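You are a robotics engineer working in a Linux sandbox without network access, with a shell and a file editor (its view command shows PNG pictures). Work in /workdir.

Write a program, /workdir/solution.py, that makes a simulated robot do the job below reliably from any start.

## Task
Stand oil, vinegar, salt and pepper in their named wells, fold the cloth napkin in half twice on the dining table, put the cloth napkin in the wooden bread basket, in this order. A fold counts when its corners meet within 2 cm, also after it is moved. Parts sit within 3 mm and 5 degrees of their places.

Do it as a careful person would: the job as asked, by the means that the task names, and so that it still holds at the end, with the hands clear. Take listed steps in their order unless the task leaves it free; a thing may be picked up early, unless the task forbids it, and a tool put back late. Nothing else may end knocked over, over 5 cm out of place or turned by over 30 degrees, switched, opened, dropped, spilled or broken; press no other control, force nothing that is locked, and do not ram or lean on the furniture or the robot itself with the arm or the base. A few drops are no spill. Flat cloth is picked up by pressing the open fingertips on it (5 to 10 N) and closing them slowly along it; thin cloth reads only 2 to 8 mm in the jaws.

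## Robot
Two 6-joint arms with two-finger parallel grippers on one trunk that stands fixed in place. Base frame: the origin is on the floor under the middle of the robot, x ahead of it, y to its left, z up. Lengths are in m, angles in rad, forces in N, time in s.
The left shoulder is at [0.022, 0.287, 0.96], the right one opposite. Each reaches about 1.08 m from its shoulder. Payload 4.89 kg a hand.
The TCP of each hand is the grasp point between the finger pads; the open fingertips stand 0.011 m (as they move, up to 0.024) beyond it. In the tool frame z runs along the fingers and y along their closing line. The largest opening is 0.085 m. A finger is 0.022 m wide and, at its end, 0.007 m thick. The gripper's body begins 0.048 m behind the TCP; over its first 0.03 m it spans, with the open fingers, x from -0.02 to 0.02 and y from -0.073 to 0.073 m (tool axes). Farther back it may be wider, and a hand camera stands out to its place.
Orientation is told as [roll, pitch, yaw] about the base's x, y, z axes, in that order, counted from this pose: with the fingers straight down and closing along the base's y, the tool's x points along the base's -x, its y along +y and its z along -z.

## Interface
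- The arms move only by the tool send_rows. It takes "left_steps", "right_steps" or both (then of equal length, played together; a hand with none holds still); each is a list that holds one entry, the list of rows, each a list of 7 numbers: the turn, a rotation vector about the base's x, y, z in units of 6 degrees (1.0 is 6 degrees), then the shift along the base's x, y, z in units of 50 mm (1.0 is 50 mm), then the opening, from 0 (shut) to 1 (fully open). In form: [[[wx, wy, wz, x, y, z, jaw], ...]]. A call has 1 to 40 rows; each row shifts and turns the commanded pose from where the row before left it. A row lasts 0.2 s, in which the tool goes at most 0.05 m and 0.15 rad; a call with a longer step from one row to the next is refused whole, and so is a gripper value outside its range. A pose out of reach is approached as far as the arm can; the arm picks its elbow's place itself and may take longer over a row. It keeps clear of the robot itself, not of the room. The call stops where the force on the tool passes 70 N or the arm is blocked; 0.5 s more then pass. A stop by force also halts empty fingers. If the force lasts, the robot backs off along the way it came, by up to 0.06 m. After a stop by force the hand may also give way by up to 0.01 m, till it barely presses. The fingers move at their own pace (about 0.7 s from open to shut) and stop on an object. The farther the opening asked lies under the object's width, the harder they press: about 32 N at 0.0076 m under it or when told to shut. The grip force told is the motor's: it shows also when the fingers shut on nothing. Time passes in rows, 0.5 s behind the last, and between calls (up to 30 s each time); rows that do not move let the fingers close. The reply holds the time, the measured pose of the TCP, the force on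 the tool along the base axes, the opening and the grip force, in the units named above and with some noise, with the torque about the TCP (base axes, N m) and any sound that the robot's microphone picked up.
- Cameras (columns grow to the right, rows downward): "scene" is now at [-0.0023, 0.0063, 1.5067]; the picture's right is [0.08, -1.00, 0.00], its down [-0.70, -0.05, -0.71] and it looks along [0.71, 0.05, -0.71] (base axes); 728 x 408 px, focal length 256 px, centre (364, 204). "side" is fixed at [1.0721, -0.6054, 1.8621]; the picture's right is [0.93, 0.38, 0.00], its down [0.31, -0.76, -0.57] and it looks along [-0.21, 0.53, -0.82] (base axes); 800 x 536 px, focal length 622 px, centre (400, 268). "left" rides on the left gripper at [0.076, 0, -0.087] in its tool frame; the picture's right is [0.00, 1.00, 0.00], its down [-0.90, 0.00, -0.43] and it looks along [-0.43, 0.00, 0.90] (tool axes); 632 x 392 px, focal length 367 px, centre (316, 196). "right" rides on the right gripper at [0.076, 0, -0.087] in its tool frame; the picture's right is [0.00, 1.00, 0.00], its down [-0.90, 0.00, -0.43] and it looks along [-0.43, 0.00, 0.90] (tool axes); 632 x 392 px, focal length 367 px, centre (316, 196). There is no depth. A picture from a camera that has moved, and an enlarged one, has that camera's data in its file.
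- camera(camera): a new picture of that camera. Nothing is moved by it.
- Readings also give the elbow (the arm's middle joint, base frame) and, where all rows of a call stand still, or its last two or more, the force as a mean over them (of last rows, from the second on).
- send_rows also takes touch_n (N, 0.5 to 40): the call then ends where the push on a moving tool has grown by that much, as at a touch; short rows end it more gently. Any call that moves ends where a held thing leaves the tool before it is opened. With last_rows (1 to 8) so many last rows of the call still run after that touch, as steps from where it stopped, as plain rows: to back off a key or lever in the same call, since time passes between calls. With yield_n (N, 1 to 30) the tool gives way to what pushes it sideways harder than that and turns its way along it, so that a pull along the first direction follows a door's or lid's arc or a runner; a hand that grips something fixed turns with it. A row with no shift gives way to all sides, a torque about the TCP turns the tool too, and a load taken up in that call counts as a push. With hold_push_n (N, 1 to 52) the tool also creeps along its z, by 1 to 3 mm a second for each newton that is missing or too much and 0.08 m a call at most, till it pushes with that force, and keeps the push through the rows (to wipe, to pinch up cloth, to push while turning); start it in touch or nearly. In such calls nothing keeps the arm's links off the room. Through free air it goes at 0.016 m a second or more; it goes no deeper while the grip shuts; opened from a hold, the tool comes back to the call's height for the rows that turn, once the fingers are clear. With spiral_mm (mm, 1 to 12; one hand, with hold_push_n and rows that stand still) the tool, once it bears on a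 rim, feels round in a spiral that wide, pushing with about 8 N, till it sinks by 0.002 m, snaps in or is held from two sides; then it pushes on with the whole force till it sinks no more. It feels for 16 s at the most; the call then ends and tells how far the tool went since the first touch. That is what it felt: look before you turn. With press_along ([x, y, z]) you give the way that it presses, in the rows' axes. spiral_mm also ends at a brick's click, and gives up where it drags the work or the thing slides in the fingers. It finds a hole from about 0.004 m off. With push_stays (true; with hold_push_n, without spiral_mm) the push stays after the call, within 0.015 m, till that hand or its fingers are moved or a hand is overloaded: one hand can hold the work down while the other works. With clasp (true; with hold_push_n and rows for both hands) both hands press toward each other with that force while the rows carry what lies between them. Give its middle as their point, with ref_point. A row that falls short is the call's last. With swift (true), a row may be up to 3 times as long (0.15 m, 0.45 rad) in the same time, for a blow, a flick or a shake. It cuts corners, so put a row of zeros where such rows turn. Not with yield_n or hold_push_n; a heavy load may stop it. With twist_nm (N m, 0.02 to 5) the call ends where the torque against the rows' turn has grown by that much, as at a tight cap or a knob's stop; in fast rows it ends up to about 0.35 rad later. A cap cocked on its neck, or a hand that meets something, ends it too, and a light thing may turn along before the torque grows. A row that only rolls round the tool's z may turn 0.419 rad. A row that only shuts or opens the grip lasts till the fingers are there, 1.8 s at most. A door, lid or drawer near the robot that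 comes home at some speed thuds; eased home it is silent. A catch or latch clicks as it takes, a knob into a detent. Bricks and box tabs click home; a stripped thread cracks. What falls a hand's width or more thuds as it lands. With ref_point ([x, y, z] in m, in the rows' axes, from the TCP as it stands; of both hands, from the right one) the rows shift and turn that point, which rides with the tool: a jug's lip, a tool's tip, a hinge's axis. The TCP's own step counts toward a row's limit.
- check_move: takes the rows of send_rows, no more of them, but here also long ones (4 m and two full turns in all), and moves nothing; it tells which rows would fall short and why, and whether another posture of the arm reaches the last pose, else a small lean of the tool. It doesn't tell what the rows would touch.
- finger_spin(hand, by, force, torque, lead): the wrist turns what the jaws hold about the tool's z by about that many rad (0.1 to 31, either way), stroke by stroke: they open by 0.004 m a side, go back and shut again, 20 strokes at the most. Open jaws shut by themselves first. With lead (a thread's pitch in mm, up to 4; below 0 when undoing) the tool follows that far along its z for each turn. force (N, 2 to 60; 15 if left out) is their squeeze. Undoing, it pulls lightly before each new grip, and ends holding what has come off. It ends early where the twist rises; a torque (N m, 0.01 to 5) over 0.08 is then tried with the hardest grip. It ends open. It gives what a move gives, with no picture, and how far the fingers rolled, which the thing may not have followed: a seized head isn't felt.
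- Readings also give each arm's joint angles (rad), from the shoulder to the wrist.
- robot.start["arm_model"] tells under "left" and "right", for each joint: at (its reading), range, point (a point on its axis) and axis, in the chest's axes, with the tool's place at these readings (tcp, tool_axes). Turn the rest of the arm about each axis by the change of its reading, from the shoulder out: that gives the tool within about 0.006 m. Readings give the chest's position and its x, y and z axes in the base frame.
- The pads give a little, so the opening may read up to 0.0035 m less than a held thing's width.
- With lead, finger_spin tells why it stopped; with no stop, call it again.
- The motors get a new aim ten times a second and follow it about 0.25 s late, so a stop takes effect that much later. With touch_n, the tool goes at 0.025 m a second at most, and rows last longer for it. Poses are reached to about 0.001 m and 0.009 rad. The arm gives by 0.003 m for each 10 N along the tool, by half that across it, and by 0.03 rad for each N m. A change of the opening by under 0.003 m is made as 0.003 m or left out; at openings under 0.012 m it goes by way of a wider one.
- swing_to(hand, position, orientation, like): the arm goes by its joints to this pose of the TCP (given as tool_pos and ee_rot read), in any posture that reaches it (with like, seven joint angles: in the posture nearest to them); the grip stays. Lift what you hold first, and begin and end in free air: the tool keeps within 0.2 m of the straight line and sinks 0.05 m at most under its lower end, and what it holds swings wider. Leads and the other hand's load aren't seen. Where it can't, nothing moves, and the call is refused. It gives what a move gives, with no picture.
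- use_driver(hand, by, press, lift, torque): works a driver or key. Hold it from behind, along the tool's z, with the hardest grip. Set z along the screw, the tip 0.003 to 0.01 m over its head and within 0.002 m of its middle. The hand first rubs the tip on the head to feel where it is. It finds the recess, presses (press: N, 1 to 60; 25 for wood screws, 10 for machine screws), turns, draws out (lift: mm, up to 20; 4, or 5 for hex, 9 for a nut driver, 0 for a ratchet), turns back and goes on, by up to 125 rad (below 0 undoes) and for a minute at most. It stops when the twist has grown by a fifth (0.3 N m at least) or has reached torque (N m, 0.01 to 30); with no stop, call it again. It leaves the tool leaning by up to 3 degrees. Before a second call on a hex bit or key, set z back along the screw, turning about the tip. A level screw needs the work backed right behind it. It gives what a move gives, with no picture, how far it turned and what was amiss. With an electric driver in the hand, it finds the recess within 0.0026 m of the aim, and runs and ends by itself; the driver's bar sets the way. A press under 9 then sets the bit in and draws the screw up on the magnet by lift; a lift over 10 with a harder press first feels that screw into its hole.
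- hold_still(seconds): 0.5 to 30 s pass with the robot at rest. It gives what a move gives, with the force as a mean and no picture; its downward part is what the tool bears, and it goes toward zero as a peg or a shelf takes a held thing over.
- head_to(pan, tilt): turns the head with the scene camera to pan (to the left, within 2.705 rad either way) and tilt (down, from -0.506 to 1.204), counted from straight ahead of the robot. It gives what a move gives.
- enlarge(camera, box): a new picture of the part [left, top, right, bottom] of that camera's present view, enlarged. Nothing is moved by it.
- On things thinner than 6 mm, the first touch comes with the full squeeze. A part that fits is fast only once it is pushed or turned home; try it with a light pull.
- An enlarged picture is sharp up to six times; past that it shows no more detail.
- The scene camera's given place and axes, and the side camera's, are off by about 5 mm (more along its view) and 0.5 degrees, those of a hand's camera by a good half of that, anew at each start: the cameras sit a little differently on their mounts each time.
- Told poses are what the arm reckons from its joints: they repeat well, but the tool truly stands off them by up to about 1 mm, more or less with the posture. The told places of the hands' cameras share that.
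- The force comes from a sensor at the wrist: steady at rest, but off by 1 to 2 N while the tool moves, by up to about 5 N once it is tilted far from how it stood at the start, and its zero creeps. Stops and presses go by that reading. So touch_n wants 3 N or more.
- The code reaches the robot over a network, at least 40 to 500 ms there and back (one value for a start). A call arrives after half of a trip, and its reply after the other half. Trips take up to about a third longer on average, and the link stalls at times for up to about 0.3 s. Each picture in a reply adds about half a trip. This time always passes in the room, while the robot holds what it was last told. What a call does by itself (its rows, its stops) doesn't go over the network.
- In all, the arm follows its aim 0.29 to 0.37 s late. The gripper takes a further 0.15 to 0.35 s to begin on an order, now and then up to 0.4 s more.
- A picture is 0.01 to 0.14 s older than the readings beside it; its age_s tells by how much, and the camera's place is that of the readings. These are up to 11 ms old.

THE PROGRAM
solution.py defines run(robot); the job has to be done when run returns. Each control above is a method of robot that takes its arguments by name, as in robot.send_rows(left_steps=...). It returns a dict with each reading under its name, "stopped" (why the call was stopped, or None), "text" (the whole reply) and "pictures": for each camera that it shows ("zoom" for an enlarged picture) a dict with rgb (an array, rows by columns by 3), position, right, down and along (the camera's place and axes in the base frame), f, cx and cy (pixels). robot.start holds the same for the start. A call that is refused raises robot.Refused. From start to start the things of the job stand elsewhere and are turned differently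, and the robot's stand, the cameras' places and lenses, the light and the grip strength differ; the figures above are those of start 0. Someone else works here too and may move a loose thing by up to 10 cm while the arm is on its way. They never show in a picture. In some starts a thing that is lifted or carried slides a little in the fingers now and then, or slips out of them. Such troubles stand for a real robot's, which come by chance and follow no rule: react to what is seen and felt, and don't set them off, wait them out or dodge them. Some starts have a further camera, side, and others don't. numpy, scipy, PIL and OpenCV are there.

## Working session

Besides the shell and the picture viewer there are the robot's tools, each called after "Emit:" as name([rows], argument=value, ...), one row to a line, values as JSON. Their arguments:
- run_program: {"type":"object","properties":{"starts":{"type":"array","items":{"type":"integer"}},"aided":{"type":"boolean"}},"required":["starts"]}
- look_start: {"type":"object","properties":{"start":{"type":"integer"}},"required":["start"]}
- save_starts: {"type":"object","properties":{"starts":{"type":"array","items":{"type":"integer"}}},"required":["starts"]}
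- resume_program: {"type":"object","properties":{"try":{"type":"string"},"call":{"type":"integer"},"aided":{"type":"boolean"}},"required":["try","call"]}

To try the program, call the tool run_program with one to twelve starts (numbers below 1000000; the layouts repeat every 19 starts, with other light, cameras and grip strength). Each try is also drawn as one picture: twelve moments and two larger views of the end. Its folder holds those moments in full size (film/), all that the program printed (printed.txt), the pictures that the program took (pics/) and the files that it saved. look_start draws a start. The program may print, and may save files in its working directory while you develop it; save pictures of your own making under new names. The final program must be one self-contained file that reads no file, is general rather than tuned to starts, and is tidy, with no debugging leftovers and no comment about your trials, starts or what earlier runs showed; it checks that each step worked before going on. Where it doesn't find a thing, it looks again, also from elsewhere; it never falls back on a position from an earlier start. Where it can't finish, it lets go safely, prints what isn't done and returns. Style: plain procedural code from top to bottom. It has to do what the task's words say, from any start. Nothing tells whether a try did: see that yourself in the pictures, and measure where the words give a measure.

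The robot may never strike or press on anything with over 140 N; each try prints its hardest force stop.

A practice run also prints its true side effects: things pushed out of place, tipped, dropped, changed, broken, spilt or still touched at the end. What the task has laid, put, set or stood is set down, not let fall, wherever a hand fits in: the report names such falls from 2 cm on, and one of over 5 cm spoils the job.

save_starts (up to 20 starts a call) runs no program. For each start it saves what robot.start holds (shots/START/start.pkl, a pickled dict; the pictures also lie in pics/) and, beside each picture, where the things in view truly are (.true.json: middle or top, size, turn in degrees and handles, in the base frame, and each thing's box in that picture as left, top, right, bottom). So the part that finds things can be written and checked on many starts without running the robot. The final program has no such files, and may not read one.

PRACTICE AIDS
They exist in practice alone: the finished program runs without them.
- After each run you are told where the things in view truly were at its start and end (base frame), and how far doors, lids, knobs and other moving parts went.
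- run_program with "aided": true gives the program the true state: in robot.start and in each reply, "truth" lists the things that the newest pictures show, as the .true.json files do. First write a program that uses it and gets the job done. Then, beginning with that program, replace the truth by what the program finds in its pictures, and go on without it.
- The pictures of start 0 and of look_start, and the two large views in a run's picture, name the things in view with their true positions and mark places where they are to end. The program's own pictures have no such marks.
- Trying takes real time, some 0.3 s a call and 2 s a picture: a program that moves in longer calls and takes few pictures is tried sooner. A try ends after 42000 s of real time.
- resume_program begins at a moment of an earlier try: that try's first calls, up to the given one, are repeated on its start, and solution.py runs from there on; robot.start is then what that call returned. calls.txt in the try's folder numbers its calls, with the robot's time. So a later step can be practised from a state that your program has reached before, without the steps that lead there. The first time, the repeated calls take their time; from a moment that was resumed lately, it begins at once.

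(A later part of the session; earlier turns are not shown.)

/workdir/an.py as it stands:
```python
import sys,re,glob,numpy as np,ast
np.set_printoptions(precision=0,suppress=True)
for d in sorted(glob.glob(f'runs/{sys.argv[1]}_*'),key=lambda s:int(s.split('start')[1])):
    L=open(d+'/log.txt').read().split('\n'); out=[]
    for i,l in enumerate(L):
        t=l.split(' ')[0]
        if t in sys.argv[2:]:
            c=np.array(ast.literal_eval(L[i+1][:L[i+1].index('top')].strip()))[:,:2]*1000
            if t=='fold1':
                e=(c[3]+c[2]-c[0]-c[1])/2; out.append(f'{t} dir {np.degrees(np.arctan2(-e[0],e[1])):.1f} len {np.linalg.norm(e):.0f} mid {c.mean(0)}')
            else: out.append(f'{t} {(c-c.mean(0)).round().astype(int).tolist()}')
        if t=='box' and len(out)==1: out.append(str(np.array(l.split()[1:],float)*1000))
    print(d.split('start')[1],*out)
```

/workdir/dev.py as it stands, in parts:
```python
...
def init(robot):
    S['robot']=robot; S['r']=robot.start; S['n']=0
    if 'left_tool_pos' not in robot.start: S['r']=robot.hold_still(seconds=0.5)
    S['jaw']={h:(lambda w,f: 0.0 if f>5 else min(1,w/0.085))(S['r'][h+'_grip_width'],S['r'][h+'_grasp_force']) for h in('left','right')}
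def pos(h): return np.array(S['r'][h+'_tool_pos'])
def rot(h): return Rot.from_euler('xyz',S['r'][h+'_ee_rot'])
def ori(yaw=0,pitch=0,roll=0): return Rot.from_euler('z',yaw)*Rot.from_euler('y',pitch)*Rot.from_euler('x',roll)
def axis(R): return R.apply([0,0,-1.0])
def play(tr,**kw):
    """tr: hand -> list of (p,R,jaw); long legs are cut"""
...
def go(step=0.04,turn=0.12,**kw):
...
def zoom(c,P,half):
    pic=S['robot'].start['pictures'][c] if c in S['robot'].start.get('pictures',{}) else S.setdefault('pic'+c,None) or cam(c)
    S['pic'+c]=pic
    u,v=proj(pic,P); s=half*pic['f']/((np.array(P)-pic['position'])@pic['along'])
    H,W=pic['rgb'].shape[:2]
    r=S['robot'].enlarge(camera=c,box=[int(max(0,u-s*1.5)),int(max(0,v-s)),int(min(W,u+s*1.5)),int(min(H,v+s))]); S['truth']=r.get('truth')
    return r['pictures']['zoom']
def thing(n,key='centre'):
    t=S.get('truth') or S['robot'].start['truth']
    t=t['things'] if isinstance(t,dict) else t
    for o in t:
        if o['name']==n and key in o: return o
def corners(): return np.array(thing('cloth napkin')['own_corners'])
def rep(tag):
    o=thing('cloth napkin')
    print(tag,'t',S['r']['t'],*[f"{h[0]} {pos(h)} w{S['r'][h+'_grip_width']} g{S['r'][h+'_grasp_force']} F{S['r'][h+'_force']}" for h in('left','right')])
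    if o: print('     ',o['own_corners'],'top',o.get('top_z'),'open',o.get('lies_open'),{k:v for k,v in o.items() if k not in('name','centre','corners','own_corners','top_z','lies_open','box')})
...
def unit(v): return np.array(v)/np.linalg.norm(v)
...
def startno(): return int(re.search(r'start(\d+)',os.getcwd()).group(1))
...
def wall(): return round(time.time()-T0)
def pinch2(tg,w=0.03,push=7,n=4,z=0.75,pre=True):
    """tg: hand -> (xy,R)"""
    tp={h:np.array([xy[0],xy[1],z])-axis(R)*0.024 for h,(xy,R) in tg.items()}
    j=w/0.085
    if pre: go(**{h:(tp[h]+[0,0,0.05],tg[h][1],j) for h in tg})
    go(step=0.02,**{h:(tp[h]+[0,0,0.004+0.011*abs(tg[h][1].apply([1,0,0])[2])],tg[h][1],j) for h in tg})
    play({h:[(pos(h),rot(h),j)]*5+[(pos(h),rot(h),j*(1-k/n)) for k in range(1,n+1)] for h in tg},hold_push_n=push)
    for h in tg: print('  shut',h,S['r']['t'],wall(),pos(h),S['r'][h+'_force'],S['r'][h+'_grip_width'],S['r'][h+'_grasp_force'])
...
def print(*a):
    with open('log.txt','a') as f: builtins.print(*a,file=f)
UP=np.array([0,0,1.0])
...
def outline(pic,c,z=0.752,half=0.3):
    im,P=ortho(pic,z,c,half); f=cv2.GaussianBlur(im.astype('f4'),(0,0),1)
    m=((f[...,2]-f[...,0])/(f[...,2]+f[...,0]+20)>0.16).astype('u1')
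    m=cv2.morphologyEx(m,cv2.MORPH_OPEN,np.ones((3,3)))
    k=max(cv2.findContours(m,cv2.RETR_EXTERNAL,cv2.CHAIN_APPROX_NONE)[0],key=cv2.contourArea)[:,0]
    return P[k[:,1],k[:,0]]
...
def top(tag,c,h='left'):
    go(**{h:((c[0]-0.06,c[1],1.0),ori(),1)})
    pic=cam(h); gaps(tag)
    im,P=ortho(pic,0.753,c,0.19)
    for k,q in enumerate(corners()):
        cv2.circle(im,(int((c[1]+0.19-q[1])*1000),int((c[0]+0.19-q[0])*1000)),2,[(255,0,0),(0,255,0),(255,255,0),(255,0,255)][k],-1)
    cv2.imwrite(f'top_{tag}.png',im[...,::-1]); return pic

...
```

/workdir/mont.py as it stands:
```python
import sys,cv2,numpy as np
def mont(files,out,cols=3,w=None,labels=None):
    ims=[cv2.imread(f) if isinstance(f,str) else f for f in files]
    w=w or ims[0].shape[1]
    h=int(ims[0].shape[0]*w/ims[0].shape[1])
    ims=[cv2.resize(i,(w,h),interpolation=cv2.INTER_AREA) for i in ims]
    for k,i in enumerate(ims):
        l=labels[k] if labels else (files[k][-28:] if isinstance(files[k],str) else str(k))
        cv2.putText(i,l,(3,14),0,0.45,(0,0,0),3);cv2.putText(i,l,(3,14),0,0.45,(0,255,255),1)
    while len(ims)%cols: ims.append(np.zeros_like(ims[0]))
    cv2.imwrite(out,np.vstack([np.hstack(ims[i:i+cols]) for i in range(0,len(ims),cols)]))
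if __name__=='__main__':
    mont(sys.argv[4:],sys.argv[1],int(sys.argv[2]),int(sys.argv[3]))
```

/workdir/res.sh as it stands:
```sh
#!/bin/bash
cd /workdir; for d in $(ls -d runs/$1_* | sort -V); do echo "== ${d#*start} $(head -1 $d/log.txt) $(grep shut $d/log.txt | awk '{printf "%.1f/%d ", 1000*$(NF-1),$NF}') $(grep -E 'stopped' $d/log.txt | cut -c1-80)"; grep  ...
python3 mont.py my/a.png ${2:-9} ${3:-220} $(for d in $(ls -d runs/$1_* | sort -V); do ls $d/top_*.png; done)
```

```bash
cd /workdir
cat > solution.py <<'E'
import sys; sys.path.insert(0,'/workdir')
from dev import *
# w2 tilt2 push2 | w3 tilt3
PAR={0:(55,0.3,7.,36,0.),1:(65,0.3,7.,36,0.25),2:(75,0.3,7.,45,0.),3:(85,0.3,7.,45,0.25),
     4:(55,0.65,7.,45,0.25),5:(65,0.65,7.,45,0.),6:(75,0.65,7.,36,0.25),7:(85,0.65,7.,36,0.),
     8:(65,0.5,10.,55,0.),9:(75,0.5,10.,55,0.25)}
def lay(R,d,end,prof,z=0.75):
    """prof: (back, height, tilt)"""
    ax=np.cross(UP,d); prof=np.array(prof)
    def at(h,b,hh,t):
        Q=Rot.from_rotvec(ax*t)*R[h]
        return (np.array([*end[h][:2],z])-d*b+UP*hh-axis(Q)*0.0245,Q,0)
    go(step=0.02,turn=0.08,**{h:at(h,*prof[0]) for h in R})
    bs=np.arange(0,prof[0,0],0.012)[::-1]
    play({h:[at(h,*prof[0])]+[at(h,b,np.interp(b,prof[::-1,0],prof[::-1,1]),np.interp(b,prof[::-1,0],prof[::-1,2])) for b in bs] for h in R})
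def release(hs,d,sweep):
    s=abs(axis(rot(hs[0]))@d)
    play({h:[(pos(h)+d*0.003*k+UP*0.004*k*s,rot(h),0.1*k) for k in range(1,4)]+[(pos(h)+d*(0.009+sweep*k/3)+UP*(0.012*s+0.002*k),rot(h),0.3) for k in range(1,4)] for h in hs})
    go(step=0.03,**{h:(pos(h)+UP*0.09,rot(h),None) for h in hs})
@guard
def run(robot):
    init(robot); V=startno(); print(PAR[V]); w2,tilt,push,w3,tilt3=[x/1000 if type(x)==int else x for x in PAR[V]]
    w1=0.038; ins=0.03
    c=corners(); NR,FR,FL,NL=c; bk=thing('wooden bread basket','yaw')
    u=unit(FR+FL-NR-NL); v=np.array([-u[1],u[0],0]); yaw=np.arctan2(u[1],u[0])
    Z=lambda: zoom('side',(0.78,0.12,0.79),0.22)
    R={'right':ori(yaw-np.pi/2),'left':ori(yaw+np.pi/2)}; H=list(R)
    g={'right':(NR+FR)/2+v*ins,'left':(NL+FL)/2-v*ins}
    go(**{h:([g[h][0]-0.03,g[h][1],0.95],R[h],w1/0.085) for h in g})
    pinch2({h:(g[h],R[h]) for h in g},w=w1)
    l=0.15-w1/2
    go(step=0.02,**{h:(pos(h)+UP*(l+0.02),R[h],0) for h in H})
    lay(R,-u,{h:g[h]-u*0.12 for h in H},[(0.18,l+0.022,0.3),(0.0,0.01,0.55)])
    release(H,-u,0.025)
    go(right=((0.6,-0.35,1.05),ori(),1),left=((0.7,0.05,1.0),ori(),1))
    mid=np.array([0.77,0.045,0.75]); pic=top('1',mid); rep('fold1')
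    def box(pic):
        P=outline(pic,mid); s=P@u; t=P@v
        sm=(s.max()+s.min())/2; tm=(t.max()+t.min())/2
        a=abs(s-sm)<0.04; b=abs(t-tm)<0.04
        return np.median(s[b&(s<sm)]),np.median(s[b&(s>sm)]),np.median(t[a&(t<tm)]),np.median(t[a&(t>tm)])
    c=corners(); v=unit((c[2]+c[3]-c[0]-c[1])*[1,1,0]); u=np.array([v[1],-v[0],0]); yaw=np.arctan2(u[1],u[0])
    s0,s1,t0,t1=box(pic); print('box',s0,s1,t0,t1)
    tm=c.mean(0)@v; print('tm',tm,(t0+t1)/2)
    G=u*(s0+s1)/2+v*tm; Rl=ori(yaw)
    pinch2({'left':(G,Rl)},w=w2,push=push); l=0.155-w2/2
    go(step=0.02,left=(pos('left')+UP*(l+0.045),Rl,0)); Z(); rep('hang2')
    lay({'left':Rl},v,{'left':G+v*0.04},[(0.18,l+0.03,0.15),(0.125,l-0.015,0.25),(0,0.008+0.008*np.sin(tilt),tilt)]); Z(); rep('end2')
    release(['left'],v,0.035)
    pic=top('2',mid); rep('fold2')
    s0,s1,t0,t1=box(pic); print('box',s0,s1,t0,t1)
    pinch2({'left':(u*(s0+s1)/2+v*(t1-w3/2+0.004),Rl)},w=w3)
    B=np.array(bk.get('centre',bk.get('top'))); B[2]=0.754; by=(np.radians(bk['yaw'])+np.pi/4)%(np.pi/2)-np.pi/4
    d=np.array([-np.sin(by),np.cos(by),0]); Rb=ori(by)
    go(step=0.025,left=(pos('left')+UP*0.175,Rl,0)); Z(); rep('lifted')
    lay({'left':Rb},d,{'left':B+d*0.04},[(0.205,0.17,0),(0.195,0.13,0),(0.07,0.058,0),(0.035,0.03,tilt3/2),(0,0.012,tilt3)],z=0.754)
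    Z(); rep('laid')
    release(['left'],d,0.012)
    top('3',B); rep('final'); print('wall',wall())
E
```

```text
(no output)
```

Emit:
run_program(starts=[0,1,2,3,4,5,6,7,8,9], aided=true)

```text
start 0: the program ran to its end; ended at 78 s after 36 calls; force stops 0; side effects: none; picture: runs/009_start0/film.png
truly, at the start (base frame, m): oil cruet middle [0.925, -0.285, 0.816], turned 0.0 degrees; vinegar cruet middle [0.85, -0.195, 0.816], turned 0.0 degrees; salt cellar middle [0.925, -0.195, 0.803], turned 0.0 degrees; pepper pot middle [0.85, -0.285, 0.803], turned 0.0 degrees; cloth napkin middle [0.821, 0.051, 0.751], its own corners [[0.686, -0.125, 0.751], [0.985, -0.085, 0.751], [0.952, 0.217, 0.751], [0.651, 0.177, 0.751]], 100% lying open; dining table top [1.0, 0.05, 0.75], turned 0.0 degrees; wooden bread basket top [0.824, 0.378, 0.754], turned -54.0 degrees; cruet stand middle [0.72, -0.24, 0.779], turned -90.0 degrees; wooden bread basket middle [0.824, 0.378, 0.77], turned -54.0 degrees
truly, at the end (base frame, m): oil cruet middle [0.925, -0.285, 0.816], turned 0.0 degrees; vinegar cruet middle [0.85, -0.195, 0.816], turned 0.0 degrees; salt cellar middle [0.925, -0.195, 0.803], turned 0.0 degrees; pepper pot middle [0.85, -0.285, 0.803], turned 0.0 degrees; cloth napkin middle [0.822, 0.377, 0.758], its own corners [[0.929, 0.349, 0.755], [0.925, 0.363, 0.76], [0.924, 0.358, 0.755], [0.919, 0.354, 0.756]], 26% lying open; dining table top [1.0, 0.05, 0.75], turned 0.0 degrees; wooden bread basket top [0.824, 0.378, 0.754], turned -54.0 degrees; wooden bread basket middle [0.824, 0.378, 0.77], turned -54.0 degrees; cruet stand middle [0.72, -0.24, 0.779], turned -90.0 degrees; cruet board middle [0.8, -0.24, 0.758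], turned -90.0 degrees; blue gym shorts middle [0.82, 0.748, 0.785], its own corners (two of the hem, then the upper outer ends) [[0.851, 0.791, 0.755], [0.753, 0.771, 0.755], [0.754, 0.809, 0.774], [0.83, 0.858, 0.756]], the middle of its top edge [0.734, 0.746, 0.807], 21% lying open; shallow washing basket middle [0.81, 0.74, 0.772], turned 0.0 degrees
truly, parts that move: green mailer right front ear turns from 90 (shut) to 0 (open) degrees: -0 at the start, -0 to -0 on the way, -0 at the end; green mailer front wall turns from 90 (shut) to 0 (open) degrees: 0 at the start, 0 to 0 on the way, 0 at the end; green mailer left front ear turns from 90 (shut) to 0 (open) degrees: -0 at the start, -0 to -0 on the way, -0 at the end

start 1: the program ran to its end; ended at 82 s after 36 calls; force stops 0; side effects: none; picture: runs/009_start1/film.png
truly, at the start (base frame, m): oil cruet middle [0.925, -0.285, 0.816], turned 0.0 degrees; vinegar cruet middle [0.85, -0.195, 0.816], turned 0.0 degrees; salt cellar middle [0.925, -0.195, 0.803], turned 0.0 degrees; pepper pot middle [0.85, -0.285, 0.803], turned 0.0 degrees; cloth napkin middle [0.821, 0.051, 0.751], its own corners [[0.686, -0.125, 0.751], [0.985, -0.085, 0.751], [0.952, 0.217, 0.751], [0.651, 0.177, 0.751]], 100% lying open; dining table top [1.0, 0.05, 0.75], turned 0.0 degrees; wooden bread basket top [0.828, 0.387, 0.754], turned -104.0 degrees; cruet stand middle [0.72, -0.24, 0.779], turned -90.0 degrees; cruet board middle [0.8, -0.24, 0.758], turned -90.0 degrees; wooden bread basket middle [0.828, 0.387, 0.77], turned -104.0 degrees
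truly, at the end (base frame, m): oil cruet middle [0.925, -0.285, 0.816], turned 0.0 degrees; vinegar cruet middle [0.85, -0.195, 0.816], turned 0.0 degrees; salt cellar middle [0.925, -0.195, 0.803], turned 0.0 degrees; pepper pot middle [0.85, -0.285, 0.803], turned 0.0 degrees; cloth napkin middle [0.829, 0.381, 0.757], its own corners [[0.88, 0.283, 0.755], [0.881, 0.292, 0.759], [0.878, 0.287, 0.755], [0.88, 0.294, 0.756]], 26% lying open; dining table top [1.0, 0.05, 0.75], turned 0.0 degrees; wooden bread basket top [0.828, 0.387, 0.754], turned -104.0 degrees; wooden bread basket middle [0.828, 0.387, 0.77], turned -104.0 degrees; cruet stand middle [0.72, -0.24, 0.779], turned -90.0 degrees; cruet board middle [0.8, -0.24, 0.758], turned -90.0 degrees; blue gym shorts middle [0.82, 0.748, 0.785], its own corners (two of the hem, then the upper outer ends) [[0.851, 0.791, 0.755], [0.753, 0.771, 0.755], [0.754, 0.809, 0.774], [0.83, 0.858, 0.756]], the middle of its top edge [0.734, 0.746, 0.807], 21% lying open; shallow washing basket middle [0.81, 0.74, 0.772], turned 0.0 degrees
truly, parts that move: green mailer right front ear turns from 90 (shut) to 0 (open) degrees: -0 at the start, -0 to -0 on the way, -0 at the end; green mailer front wall turns from 90 (shut) to 0 (open) degrees: 0 at the start, 0 to 0 on the way, 0 at the end; green mailer left front ear turns from 90 (shut) to 0 (open) degrees: -0 at the start, -0 to -0 on the way, -0 at the end

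start 2: the program ran to its end; ended at 80 s after 36 calls; force stops 0; side effects: none; picture: runs/009_start2/film.png
truly, at the start (base frame, m): oil cruet middle [0.925, -0.285, 0.816], turned 0.0 degrees; vinegar cruet middle [0.85, -0.195, 0.816], turned 0.0 degrees; salt cellar middle [0.925, -0.195, 0.803], turned 0.0 degrees; pepper pot middle [0.85, -0.285, 0.803], turned 0.0 degrees; cloth napkin middle [0.821, 0.051, 0.751], its own corners [[0.686, -0.125, 0.751], [0.985, -0.085, 0.751], [0.952, 0.217, 0.751], [0.651, 0.177, 0.751]], 100% lying open; dining table top [1.0, 0.05, 0.75], turned 0.0 degrees; wooden bread basket top [0.8, 0.367, 0.754], turned -72.0 degrees; cruet stand middle [0.72, -0.24, 0.779], turned -90.0 degrees; cruet board middle [0.8, -0.24, 0.758], turned -90.0 degrees
truly, at the end (base frame, m): oil cruet middle [0.925, -0.285, 0.816], turned 0.0 degrees; vinegar cruet middle [0.85, -0.195, 0.816], turned 0.0 degrees; salt cellar middle [0.925, -0.195, 0.803], turned 0.0 degrees; pepper pot middle [0.85, -0.285, 0.803], turned 0.0 degrees; cloth napkin middle [0.794, 0.388, 0.762], its own corners [[0.892, 0.347, 0.755], [0.887, 0.349, 0.759], [0.888, 0.358, 0.755], [0.879, 0.349, 0.755]], 22% lying open; dining table top [1.0, 0.05, 0.75], turned 0.0 degrees; wooden bread basket top [0.8, 0.367, 0.754], turned -72.0 degrees; wooden bread basket middle [0.8, 0.367, 0.77], turned -72.0 degrees; cruet stand middle [0.72, -0.24, 0.779], turned -90.0 degrees; cruet board middle [0.8, -0.24, 0.758], turned -90.0 degrees; blue gym shorts middle [0.82, 0.748, 0.785], its own corners (two of the hem, then the upper outer ends) [[0.851, 0.791, 0.755], [0.753, 0.771, 0.755], [0.754, 0.809, 0.774], [0.83, 0.858, 0.756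]], the middle of its top edge [0.734, 0.746, 0.807], 21% lying open; shallow washing basket middle [0.81, 0.74, 0.772], turned 0.0 degrees
truly, parts that move: green mailer right front ear turns from 90 (shut) to 0 (open) degrees: -0 at the start, -0 to -0 on the way, -0 at the end; green mailer front wall turns from 90 (shut) to 0 (open) degrees: 0 at the start, 0 to 0 on the way, 0 at the end; green mailer left front ear turns from 90 (shut) to 0 (open) degrees: -0 at the start, -0 to -0 on the way, -0 at the end

start 3: the program ran to its end; ended at 89 s after 36 calls; force stops 0; side effects: none; picture: runs/009_start3/film.png
truly, at the start (base frame, m): oil cruet middle [0.925, -0.285, 0.816], turned 0.0 degrees; vinegar cruet middle [0.85, -0.195, 0.816], turned 0.0 degrees; salt cellar middle [0.925, -0.195, 0.803], turned 0.0 degrees; pepper pot middle [0.85, -0.285, 0.803], turned 0.0 degrees; cloth napkin middle [0.821, 0.051, 0.751], its own corners [[0.686, -0.125, 0.751], [0.985, -0.085, 0.751], [0.952, 0.217, 0.751], [0.651, 0.177, 0.751]], 100% lying open; dining table top [1.0, 0.05, 0.75], turned 0.0 degrees; wooden bread basket top [0.808, 0.389, 0.754], turned -73.0 degrees; cruet stand middle [0.72, -0.24, 0.779], turned -90.0 degrees; cruet board middle [0.8, -0.24, 0.758], turned -90.0 degrees
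truly, at the end (base frame, m): oil cruet middle [0.925, -0.285, 0.816], turned 0.0 degrees; vinegar cruet middle [0.85, -0.195, 0.816], turned 0.0 degrees; salt cellar middle [0.925, -0.195, 0.803], turned 0.0 degrees; pepper pot middle [0.85, -0.285, 0.803], turned 0.0 degrees; cloth napkin middle [0.804, 0.397, 0.761], its own corners [[0.901, 0.361, 0.755], [0.897, 0.363, 0.759], [0.889, 0.33, 0.755], [0.89, 0.361, 0.755]], 24% lying open; dining table top [1.0, 0.05, 0.75], turned 0.0 degrees; wooden bread basket top [0.808, 0.389, 0.754], turned -73.0 degrees; wooden bread basket middle [0.808, 0.389, 0.77], turned -73.0 degrees; cruet stand middle [0.72, -0.24, 0.779], turned -90.0 degrees; cruet board middle [0.8, -0.24, 0.758], turned -90.0 degrees; blue gym shorts middle [0.82, 0.748, 0.785], its own corners (two of the hem, then the upper outer ends) [[0.851, 0.791, 0.755], [0.753, 0.771, 0.755], [0.754, 0.809, 0.774], [0.83, 0.858, 0.756]], the middle of its top edge [0.734, 0.746, 0.807], 21% lying open; shallow washing basket middle [0.81, 0.74, 0.772], turned 0.0 degrees
truly, parts that move: green mailer right front ear turns from 90 (shut) to 0 (open) degrees: -0 at the start, -0 to -0 on the way, -0 at the end; green mailer front wall turns from 90 (shut) to 0 (open) degrees: 0 at the start, 0 to 0 on the way, 0 at the end; green mailer left front ear turns from 90 (shut) to 0 (open) degrees: -0 at the start, -0 to -0 on the way, -0 at the end

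start 4: the program ran to its end; ended at 75 s after 36 calls; force stops 0; side effects: none; picture: runs/009_start4/film.png
truly, at the start (base frame, m): oil cruet middle [0.925, -0.285, 0.816], turned 0.0 degrees; vinegar cruet middle [0.85, -0.195, 0.816], turned 0.0 degrees; salt cellar middle [0.925, -0.195, 0.803], turned 0.0 degrees; pepper pot middle [0.85, -0.285, 0.803], turned 0.0 degrees; cloth napkin middle [0.821, 0.051, 0.751], its own corners [[0.686, -0.125, 0.751], [0.985, -0.085, 0.751], [0.952, 0.217, 0.751], [0.651, 0.177, 0.751]], 100% lying open; dining table top [1.0, 0.05, 0.75], turned 0.0 degrees; wooden bread basket top [0.771, 0.339, 0.754], turned -75.0 degrees; cruet stand middle [0.72, -0.24, 0.779], turned -90.0 degrees; cruet board middle [0.8, -0.24, 0.758], turned -90.0 degrees
truly, at the end (base frame, m): oil cruet middle [0.925, -0.285, 0.816], turned 0.0 degrees; vinegar cruet middle [0.85, -0.195, 0.816], turned 0.0 degrees; salt cellar middle [0.925, -0.195, 0.803], turned 0.0 degrees; pepper pot middle [0.85, -0.285, 0.803], turned 0.0 degrees; cloth napkin middle [0.772, 0.343, 0.758], its own corners [[0.865, 0.284, 0.756], [0.858, 0.289, 0.76], [0.862, 0.292, 0.755], [0.859, 0.29, 0.755]], 25% lying open; dining table top [1.0, 0.05, 0.75], turned 0.0 degrees; wooden bread basket top [0.771, 0.339, 0.754], turned -75.0 degrees; wooden bread basket middle [0.771, 0.339, 0.77], turned -75.0 degrees; cruet stand middle [0.72, -0.24, 0.779], turned -90.0 degrees; cruet board middle [0.8, -0.24, 0.758], turned -90.0 degrees
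truly, parts that move: green mailer right front ear turns from 90 (shut) to 0 (open) degrees: -0 at the start, -0 to -0 on the way, -0 at the end; green mailer front wall turns from 90 (shut) to 0 (open) degrees: 0 at the start, 0 to 0 on the way, 0 at the end; green mailer left front ear turns from 90 (shut) to 0 (open) degrees: -0 at the start, -0 to -0 on the way, -0 at the end

start 5: the program ran to its end; ended at 84 s after 36 calls; force stops 0; side effects: none; picture: runs/009_start5/film.png
truly, at the start (base frame, m): oil cruet middle [0.925, -0.285, 0.816], turned 0.0 degrees; vinegar cruet middle [0.85, -0.195, 0.816], turned 0.0 degrees; salt cellar middle [0.925, -0.195, 0.803], turned 0.0 degrees; pepper pot middle [0.85, -0.285, 0.803], turned 0.0 degrees; cloth napkin middle [0.821, 0.051, 0.751], its own corners [[0.686, -0.125, 0.751], [0.985, -0.085, 0.751], [0.952, 0.217, 0.751], [0.651, 0.177, 0.751]], 100% lying open; dining table top [1.0, 0.05, 0.75], turned 0.0 degrees; wooden bread basket top [0.789, 0.403, 0.754], turned -66.0 degrees; cruet stand middle [0.72, -0.24, 0.779], turned -90.0 degrees; cruet board middle [0.8, -0.24, 0.758], turned -90.0 degrees
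truly, at the end (base frame, m): oil cruet middle [0.925, -0.285, 0.816], turned 0.0 degrees; vinegar cruet middle [0.85, -0.195, 0.816], turned 0.0 degrees; salt cellar middle [0.925, -0.195, 0.803], turned 0.0 degrees; pepper pot middle [0.85, -0.285, 0.803], turned 0.0 degrees; cloth napkin middle [0.788, 0.405, 0.759], its own corners [[0.894, 0.358, 0.755], [0.892, 0.378, 0.759], [0.877, 0.367, 0.755], [0.876, 0.365, 0.755]], 26% lying open; dining table top [1.0, 0.05, 0.75], turned 0.0 degrees; wooden bread basket top [0.789, 0.403, 0.754], turned -66.0 degrees; wooden bread basket middle [0.789, 0.403, 0.77], turned -66.0 degrees; cruet stand middle [0.72, -0.24, 0.779], turned -90.0 degrees; cruet board middle [0.8, -0.24, 0.758], turned -90.0 degrees; blue gym shorts middle [0.82, 0.748, 0.785], its own corners (two of the hem, then the upper outer ends) [[0.851, 0.791, 0.755], [0.753, 0.771, 0.755], [0.754, 0.809, 0.774], [0.83, 0.858, 0.756]], the middle of its top edge [0.734, 0.746, 0.807], 21% lying open; shallow washing basket middle [0.81, 0.74, 0.772], turned 0.0 degrees
truly, parts that move: green mailer right front ear turns from 90 (shut) to 0 (open) degrees: -0 at the start, -0 to -0 on the way, -0 at the end; green mailer front wall turns from 90 (shut) to 0 (open) degrees: 0 at the start, 0 to 0 on the way, 0 at the end; green mailer left front ear turns from 90 (shut) to 0 (open) degrees: -0 at the start, -0 to -0 on the way, -0 at the end

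start 6: the program ran to its end; ended at 96 s after 36 calls; force stops 0; side effects: none; picture: runs/009_start6/film.png
truly, at the start (base frame, m): oil cruet middle [0.925, -0.285, 0.816], turned 0.0 degrees; vinegar cruet middle [0.85, -0.195, 0.816], turned 0.0 degrees; salt cellar middle [0.925, -0.195, 0.803], turned 0.0 degrees; pepper pot middle [0.85, -0.285, 0.803], turned 0.0 degrees; cloth napkin middle [0.821, 0.051, 0.751], its own corners [[0.686, -0.125, 0.751], [0.985, -0.085, 0.751], [0.951, 0.217, 0.751], [0.651, 0.177, 0.751]], 100% lying open; dining table top [1.0, 0.05, 0.75], turned 0.0 degrees; wooden bread basket top [0.793, 0.338, 0.754], turned -101.0 degrees; cruet stand middle [0.72, -0.24, 0.779], turned -90.0 degrees; wooden bread basket middle [0.793, 0.338, 0.77], turned -101.0 degrees; cruet board middle [0.8, -0.24, 0.758], turned -90.0 degrees
truly, at the end (base frame, m): oil cruet middle [0.925, -0.285, 0.816], turned 0.0 degrees; vinegar cruet middle [0.85, -0.195, 0.816], turned 0.0 degrees; salt cellar middle [0.925, -0.195, 0.803], turned 0.0 degrees; pepper pot middle [0.85, -0.285, 0.803], turned 0.0 degrees; cloth napkin middle [0.786, 0.286, 0.776], its own corners [[0.783, 0.193, 0.752], [0.84, 0.276, 0.797], [0.848, 0.3, 0.75], [0.756, 0.184, 0.764]], 28% lying open; dining table top [1.0, 0.05, 0.75], turned 0.0 degrees; wooden bread basket top [0.731, 0.379, 0.754], turned -99.0 degrees; wooden bread basket middle [0.731, 0.379, 0.77], turned -99.0 degrees; cruet stand middle [0.72, -0.24, 0.779], turned -90.0 degrees; cruet board middle [0.8, -0.24, 0.758], turned -90.0 degrees
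truly, parts that move: green mailer right front ear turns from 90 (shut) to 0 (open) degrees: -0 at the start, -0 to -0 on the way, -0 at the end; green mailer front wall turns from 90 (shut) to 0 (open) degrees: 0 at the start, 0 to 0 on the way, 0 at the end; green mailer left front ear turns from 90 (shut) to 0 (open) degrees: -0 at the start, -0 to -0 on the way, -0 at the end

start 7: the program ran to its end; ended at 87 s after 36 calls; force stops 0; side effects: none; picture: runs/009_start7/film.png
truly, at the start (base frame, m): oil cruet middle [0.925, -0.285, 0.816], turned 0.0 degrees; vinegar cruet middle [0.85, -0.195, 0.816], turned 0.0 degrees; salt cellar middle [0.925, -0.195, 0.803], turned 0.0 degrees; pepper pot middle [0.85, -0.285, 0.803], turned 0.0 degrees; cloth napkin middle [0.821, 0.051, 0.751], its own corners [[0.686, -0.125, 0.751], [0.985, -0.085, 0.751], [0.952, 0.217, 0.751], [0.651, 0.177, 0.751]], 100% lying open; dining table top [1.0, 0.05, 0.75], turned 0.0 degrees; wooden bread basket top [0.778, 0.388, 0.754], turned -64.0 degrees; cruet stand middle [0.72, -0.24, 0.779], turned -90.0 degrees; cruet board middle [0.8, -0.24, 0.758], turned -90.0 degrees
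truly, at the end (base frame, m): oil cruet middle [0.925, -0.285, 0.816], turned 0.0 degrees; vinegar cruet middle [0.85, -0.195, 0.816], turned 0.0 degrees; salt cellar middle [0.925, -0.195, 0.803], turned 0.0 degrees; pepper pot middle [0.85, -0.285, 0.803], turned 0.0 degrees; cloth napkin middle [0.781, 0.394, 0.76], its own corners [[0.882, 0.371, 0.762], [0.877, 0.376, 0.762], [0.879, 0.354, 0.756], [0.874, 0.36, 0.755]], 25% lying open; dining table top [1.0, 0.05, 0.75], turned 0.0 degrees; wooden bread basket top [0.778, 0.388, 0.754], turned -64.0 degrees; wooden bread basket middle [0.778, 0.388, 0.77], turned -64.0 degrees; cruet stand middle [0.72, -0.24, 0.779], turned -90.0 degrees; cruet board middle [0.8, -0.24, 0.758], turned -90.0 degrees; blue gym shorts middle [0.82, 0.748, 0.785], its own corners (two of the hem, then the upper outer ends) [[0.851, 0.791, 0.755], [0.753, 0.771, 0.755], [0.754, 0.809, 0.774], [0.83, 0.858, 0.756]], the middle of its top edge [0.734, 0.746, 0.807], 21% lying open; shallow washing basket middle [0.81, 0.74, 0.772], turned 0.0 degrees
truly, parts that move: green mailer right front ear turns from 90 (shut) to 0 (open) degrees: -0 at the start, -0 to -0 on the way, -0 at the end; green mailer front wall turns from 90 (shut) to 0 (open) degrees: 0 at the start, 0 to 0 on the way, 0 at the end; green mailer left front ear turns from 90 (shut) to 0 (open) degrees: -0 at the start, -0 to -0 on the way, -0 at the end

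start 8: the program ran to its end; ended at 84 s after 36 calls; force stops 0; side effects: none; picture: runs/009_start8/film.png
truly, at the start (base frame, m): oil cruet middle [0.925, -0.285, 0.816], turned 0.0 degrees; vinegar cruet middle [0.85, -0.195, 0.816], turned 0.0 degrees; salt cellar middle [0.925, -0.195, 0.803], turned 0.0 degrees; pepper pot middle [0.85, -0.285, 0.803], turned 0.0 degrees; cloth napkin middle [0.821, 0.051, 0.751], its own corners [[0.686, -0.125, 0.751], [0.985, -0.085, 0.751], [0.952, 0.217, 0.751], [0.651, 0.177, 0.751]], 100% lying open; dining table top [1.0, 0.05, 0.75], turned 0.0 degrees; wooden bread basket top [0.781, 0.388, 0.754], turned -119.0 degrees; cruet stand middle [0.72, -0.24, 0.779], turned -90.0 degrees; cruet board middle [0.8, -0.24, 0.758], turned -90.0 degrees
truly, at the end (base frame, m): oil cruet middle [0.925, -0.285, 0.816], turned 0.0 degrees; vinegar cruet middle [0.85, -0.195, 0.816], turned 0.0 degrees; salt cellar middle [0.925, -0.195, 0.803], turned 0.0 degrees; pepper pot middle [0.85, -0.285, 0.803], turned 0.0 degrees; cloth napkin middle [0.753, 0.375, 0.764], its own corners [[0.674, 0.271, 0.765], [0.796, 0.309, 0.755], [0.779, 0.313, 0.755], [0.641, 0.337, 0.81]], 26% lying open; dining table top [1.0, 0.05, 0.75], turned 0.0 degrees; wooden bread basket top [0.781, 0.388, 0.754], turned -119.0 degrees; wooden bread basket middle [0.781, 0.388, 0.77], turned -119.0 degrees; cruet stand middle [0.72, -0.24, 0.779], turned -90.0 degrees; cruet board middle [0.8, -0.24, 0.758], turned -90.0 degrees; blue gym shorts middle [0.82, 0.748, 0.785], its own corners (two of the hem, then the upper outer ends) [[0.851, 0.791, 0.755], [0.753, 0.771, 0.755], [0.754, 0.809, 0.774], [0.83,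 0.858, 0.756]], the middle of its top edge [0.734, 0.746, 0.807], 21% lying open; shallow washing basket middle [0.81, 0.74, 0.772], turned 0.0 degrees
truly, parts that move: green mailer right front ear turns from 90 (shut) to 0 (open) degrees: -0 at the start, -0 to -0 on the way, -0 at the end; green mailer front wall turns from 90 (shut) to 0 (open) degrees: 0 at the start, 0 to 0 on the way, 0 at the end; green mailer left front ear turns from 90 (shut) to 0 (open) degrees: -0 at the start, -0 to -0 on the way, -0 at the end

start 9: the program ran to its end; ended at 78 s after 36 calls; force stops 0; side effects: none; picture: runs/009_start9/film.png
truly, at the start (base frame, m): oil cruet middle [0.925, -0.285, 0.816], turned 0.0 degrees; vinegar cruet middle [0.85, -0.195, 0.816], turned 0.0 degrees; salt cellar middle [0.925, -0.195, 0.803], turned 0.0 degrees; pepper pot middle [0.85, -0.285, 0.803], turned 0.0 degrees; cloth napkin middle [0.821, 0.051, 0.751], its own corners [[0.686, -0.125, 0.751], [0.985, -0.085, 0.751], [0.952, 0.217, 0.751], [0.651, 0.177, 0.751]], 100% lying open; dining table top [1.0, 0.05, 0.75], turned 0.0 degrees; wooden bread basket top [0.773, 0.377, 0.754], turned -112.0 degrees; cruet stand middle [0.72, -0.24, 0.779], turned -90.0 degrees; cruet board middle [0.8, -0.24, 0.758], turned -90.0 degrees
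truly, at the end (base frame, m): oil cruet middle [0.925, -0.285, 0.816], turned 0.0 degrees; vinegar cruet middle [0.85, -0.195, 0.816], turned 0.0 degrees; salt cellar middle [0.925, -0.195, 0.803], turned 0.0 degrees; pepper pot middle [0.85, -0.285, 0.803], turned 0.0 degrees; cloth napkin middle [0.776, 0.387, 0.759], its own corners [[0.809, 0.285, 0.755], [0.81, 0.291, 0.76], [0.803, 0.288, 0.755], [0.809, 0.294, 0.756]], 24% lying open; dining table top [1.0, 0.05, 0.75], turned 0.0 degrees; wooden bread basket top [0.773, 0.377, 0.754], turned -112.0 degrees; wooden bread basket middle [0.773, 0.377, 0.77], turned -112.0 degrees; cruet stand middle [0.72, -0.24, 0.779], turned -90.0 degrees; cruet board middle [0.8, -0.24, 0.758], turned -90.0 degrees; blue gym shorts middle [0.82, 0.748, 0.785], its own corners (two of the hem, then the upper outer ends) [[0.851, 0.791, 0.755], [0.753, 0.771, 0.755], [0.754, 0.809, 0.774], [0.83, 0.858, 0.756]], the middle of its top edge [0.734, 0.746, 0.807], 21% lying open; shallow washing basket middle [0.81, 0.74, 0.772], turned 0.0 degrees
truly, parts that move: green mailer right front ear turns from 90 (shut) to 0 (open) degrees: -0 at the start, -0 to -0 on the way, -0 at the end; green mailer front wall turns from 90 (shut) to 0 (open) degrees: 0 at the start, 0 to 0 on the way, 0 at the end; green mailer left front ear turns from 90 (shut) to 0 (open) degrees: -0 at the start, -0 to -0 on the way, -0 at the end
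```

```bash
cd /workdir; ./res.sh 009 9 200; python3 an.py 009 end2
```

```text
== 0 (55, 0.3, 7.0, 36, 0.0) 2.0/15 2.0/20 2.3/32 5.2/25  
1 NR-FR [3 -4] NL-FL [-1 -4] 0.769 | 2 NR-FR [-1 -10] NL-FL [-8 -10] FL-FR [2 11] NL-NR [-5 11] top 0.772 max 21| 3 NR-FR [4 -14] NL-FL [-5 -4] FL-FR [-1 -5] NL-NR [-10 5] top 0.777 max 15|
== 1 (65, 0.3, 7.0, 36, 0.25) 2.0/5 2.0/11 2.9/19 8.8/1  
1 NR-FR [3 -4] NL-FL [-1 -4] 0.762 | 2 NR-FR [3 -4] NL-FL [-3 0] FL-FR [-3 4] NL-NR [-9 8] top 0.767 max 12| 3 NR-FR [-1 -9] NL-FL [2 7] FL-FR [-3 -5] NL-NR [0 11] top 0.776 max 11|
== 2 (75, 0.3, 7.0, 45, 0.0) 2.0/9 1.5/30 3.5/41 3.2/42  
1 NR-FR [2 -4] NL-FL [0 -4] 0.768 | 2 NR-FR [3 -5] NL-FL [-10 -7] FL-FR [-4 1] NL-NR [-17 -1] top 0.792 max 17| 3 NR-FR [5 -2] NL-FL [-9 -9] FL-FR [1 9] NL-NR [-13 2] top 0.799 max 13|
== 3 (85, 0.3, 7.0, 45, 0.25) 2.0/11 2.0/15 3.6/11 4.1/11  
1 NR-FR [1 -5] NL-FL [0 -5] 0.762 | 2 NR-FR [2 -5] NL-FL [-6 -2] FL-FR [-4 2] NL-NR [-12 5] top 0.791 max 13| 3 NR-FR [4 -2] NL-FL [1 31] FL-FR [-8 -33] NL-NR [-11 0] top 0.795 max 34|
== 4 (55, 0.65, 7.0, 45, 0.25) 2.1/17 2.1/9 2.3/35 3.2/35  
1 NR-FR [2 -4] NL-FL [-1 -4] 0.765 | 2 NR-FR [5 -5] NL-FL [-5 -6] FL-FR [2 8] NL-NR [-8 7] top 0.774 max 13| 3 NR-FR [7 -5] NL-FL [-3 -2] FL-FR [4 3] NL-NR [-6 6] top 0.778 max 9|
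== 5 (65, 0.65, 7.0, 45, 0.0) 2.0/19 2.0/13 6.8/5 6.8/21  
1 NR-FR [2 -5] NL-FL [0 -5] 0.763 | 2 NR-FR [-6 -21] NL-FL [-5 -10] FL-FR [-8 5] NL-NR [-7 16] top 0.778 max 26| 3 NR-FR [2 -20] NL-FL [-1 -2] FL-FR [-15 -11] NL-NR [-18 7] top 0.781 max 21|
== 6 (75, 0.65, 7.0, 36, 0.25) 2.2/10 5.8/26 3.2/10 8.6/4  
1 NR-FR [2 2] NL-FL [-56 -29] 0.775 | 2 NR-FR [0 5] NL-FL [-45 -29] FL-FR [24 2] NL-NR [-21 -32] top 0.799 max 54| 3 NR-FR [-57 -83] NL-FL [-92 -116] FL-FR [8 24] NL-NR [-27 -9] top 0.814 max 148|
== 7 (85, 0.65, 7.0, 36, 0.0) 2.0/9 2.0/21 4.0/12 8.1/4  
1 NR-FR [2 -4] NL-FL [1 -5] 0.763 | 2 NR-FR [3 -4] NL-FL [-10 -3] FL-FR [-14 -3] NL-NR [-27 -2] top 0.789 max 27| 3 NR-FR [5 -5] NL-FL [-5 6] FL-FR [2 -22] NL-NR [-8 -11] top 0.789 max 22|
== 8 (65, 0.5, 10.0, 55, 0.0) 1.9/9 1.9/14 6.1/6 6.4/10  
1 NR-FR [2 -5] NL-FL [0 -5] 0.762 | 2 NR-FR [-25 -85] NL-FL [-73 130] FL-FR [-7 3] NL-NR [-55 218] top 0.785 max 225| 3 NR-FR [-122 -38] NL-FL [-138 24] FL-FR [-17 4] NL-NR [-33 66] top 0.81 max 158|
== 9 (75, 0.5, 10.0, 55, 0.25) 2.0/25 2.0/7 2.4/27 6.4/10    stopped SHORT left [0.7589 0.0376 0.9378] [0.7573 0.0377 0.9318]
1 NR-FR [2 -5] NL-FL [0 -4] 0.761 | 2 NR-FR [3 -5] NL-FL [-3 1] FL-FR [-6 1] NL-NR [-12 7] top 0.768 max 14| 3 NR-FR [-1 -6] NL-FL [6 6] FL-FR [-7 -3] NL-NR [0 9] top 0.785 max 9|
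0 end2 [[0, -10], [0, 0], [4, 10], [-4, 0]] [ 679.  827. -130.   18.]
1 end2 [[5, -5], [1, -1], [-2, 2], [-5, 3]] [ 679.  827. -120.   25.]
2 end2 [[6, -2], [4, 3], [0, 3], [-10, -3]] [ 678.  832. -113.   17.]
3 end2 [[5, -4], [3, 2], [-1, 2], [-7, 0]] [ 682.  832. -111.   21.]
4 end2 [[5, -6], [-4, -1], [2, 6], [-3, 1]] [ 680.  826. -127.   20.]
5 end2 [[0, -15], [6, 5], [-1, 10], [-6, 0]] [ 680.  828. -148.    7.]
6 end2 [[0, 10], [0, 6], [22, 6], [-22, -21]] [ 674.  835. -213.  -88.]
7 end2 [[13, 0], [7, 4], [-5, 0], [-16, -2]] [ 678.  829. -111.   20.]
8 end2 [[3, -99], [28, -12], [21, -9], [-52, 119]] [ 708.  804. -165.   13.]
9 end2 [[6, -4], [3, 0], [-3, 1], [-5, 2]] [ 679.  829. -111.   35.]
```

View /workdir/my/a.png

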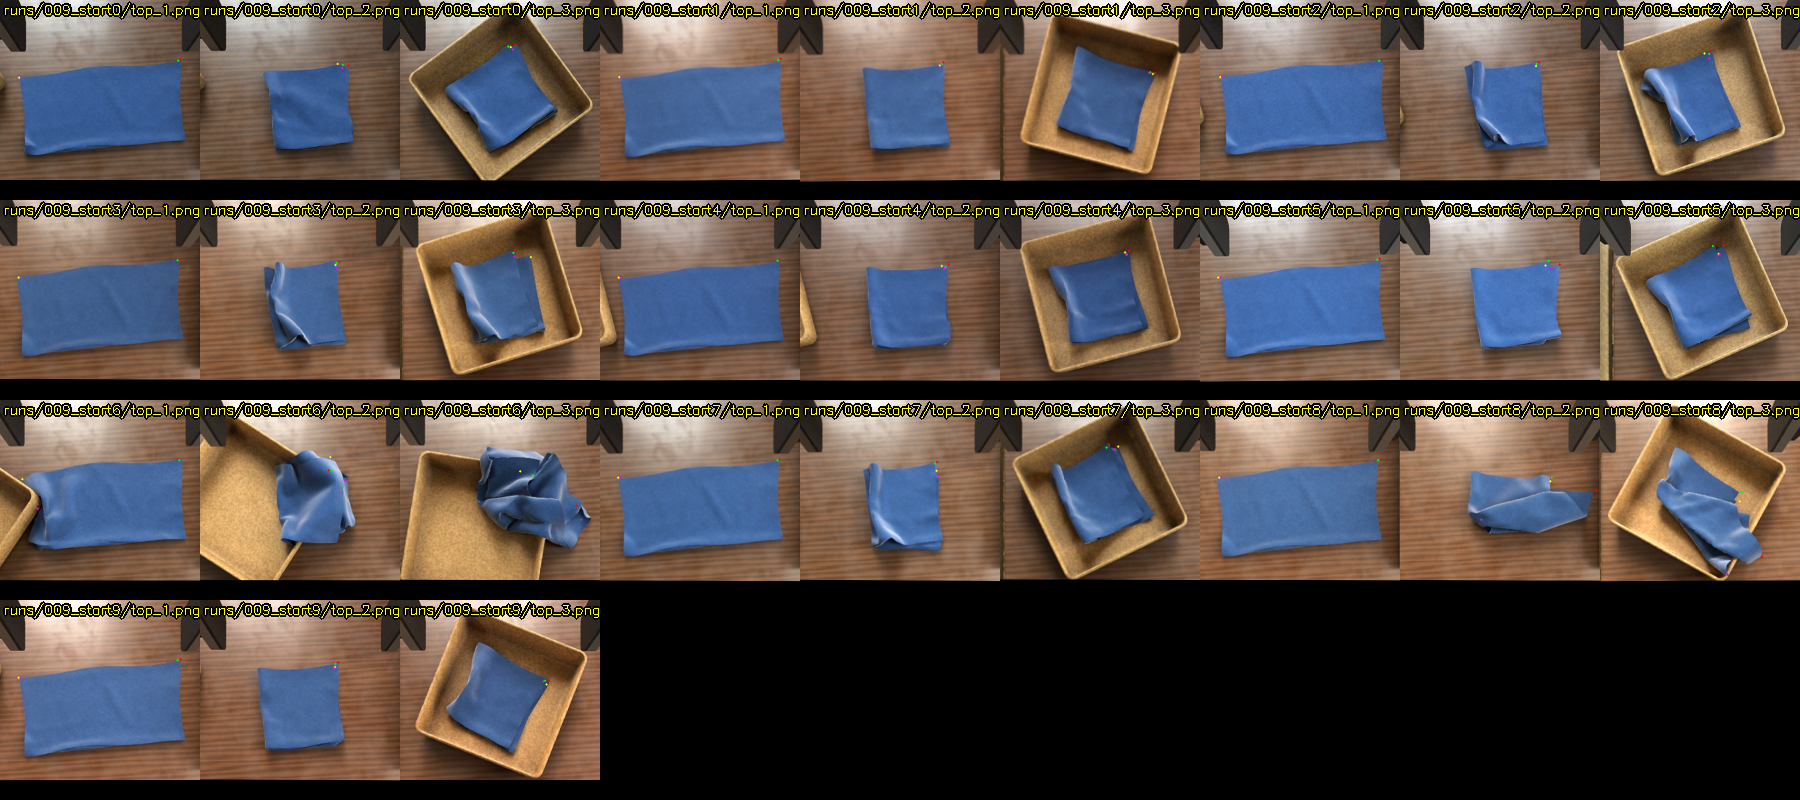

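```bash
cd /workdir; cat runs/009_start6/calls.txt | cut -c1-110 | head -16; grep -A1 -E "hang2|shut" runs/009_start8/log.txt | cut -c1-200; grep shut runs/009_start6/log.txt; ls runs/009_start6/film | head -20;  python3 mont.py my/a.png 4 450 $(ls runs/009_start6/film/*.png | sed -n 1,4p) $(for s in 8 5 4 9; do ls runs/009_start$s/pics/*zoom*.png | sed -n 1,2p; done)
```

```text
1 3.9 s send_rows
2 5.8 s send_rows
3 7.6 s send_rows
4 16.4 s send_rows
5 19.1 s send_rows
6 21.1 s send_rows
7 25.3 s send_rows
8 27.6 s send_rows
9 29.3 s send_rows
10 33.5 s send_rows
11 34.7 s send_rows
12 35.1 s camera
13 37.4 s send_rows
14 39.1 s send_rows
15 48.5 s send_rows
16 51.4 s send_rows
  shut right 14.7 194 [ 0.8321 -0.0749  0.7745] [0.9, 0.5, 6.5] 0.0019 9.1
  shut left 14.7 194 [0.8058 0.1665 0.7751] [0.5, 0.6, 6.5] 0.0019 14.6
GAP 1 NR-FR [ 2 -5] NL-FL [ 0 -5] FL-FR [-32 302] NL-NR [-34 302] top 0.762 max 309
--
  shut left 43.1 565 [0.7596 0.0368 0.7758] [0.1, 1.0, 9.5] 0.0061 6.6
hang2 t 45.6 l [0.7583 0.0374 0.9376] w0.0061 g6.1 F[0.4, -0.7, -0.6] r [ 0.5999 -0.3485  1.0503] w0.0851 g0.1 F[0.0, 0.3, -0.1]
      [[0.787, -0.077, 0.751], [0.801, 0.041, 0.776], [0.805, 0.058, 0.781], [0.801, 0.134, 0.752]] top 0.938 open 0.17 {}
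--
  shut left 69.2 991 [0.7537 0.0711 0.7775] [0.9, 0.7, 7.3] 0.0064 10.9
lifted t 71.3 l [0.7527 0.0714 0.9489] w0.0032 g35.9 F[0.4, 0.1, -0.6] r [ 0.5999 -0.3486  1.0502] w0.0851 g0.0 F[-0.1, 0.1, -0.2]
  shut right 16.4 199 [ 0.8316 -0.0753  0.775 ] [1.0, 0.9, 7.1] 0.0022 10.1
  shut left 16.4 199 [0.8054 0.167  0.7741] [0.9, -0.3, 7.4] 0.0058 26.9
  shut left 48.5 635 [0.767  0.0244 0.7744] [0.8, 0.8, 6.6] 0.0032 10.3
  shut left 78.4 1233 [0.7586 0.0697 0.7794] [0.4, -1.2, 7.0] 0.0086 4.5
00_0s.png
01_6s.png
02_25s.png
03_33s.png
04_39s.png
05_49s.png
06_61s.png
07_68s.png
08_78s.png
09_84s.png
10_96s.png
11_96s.png
```

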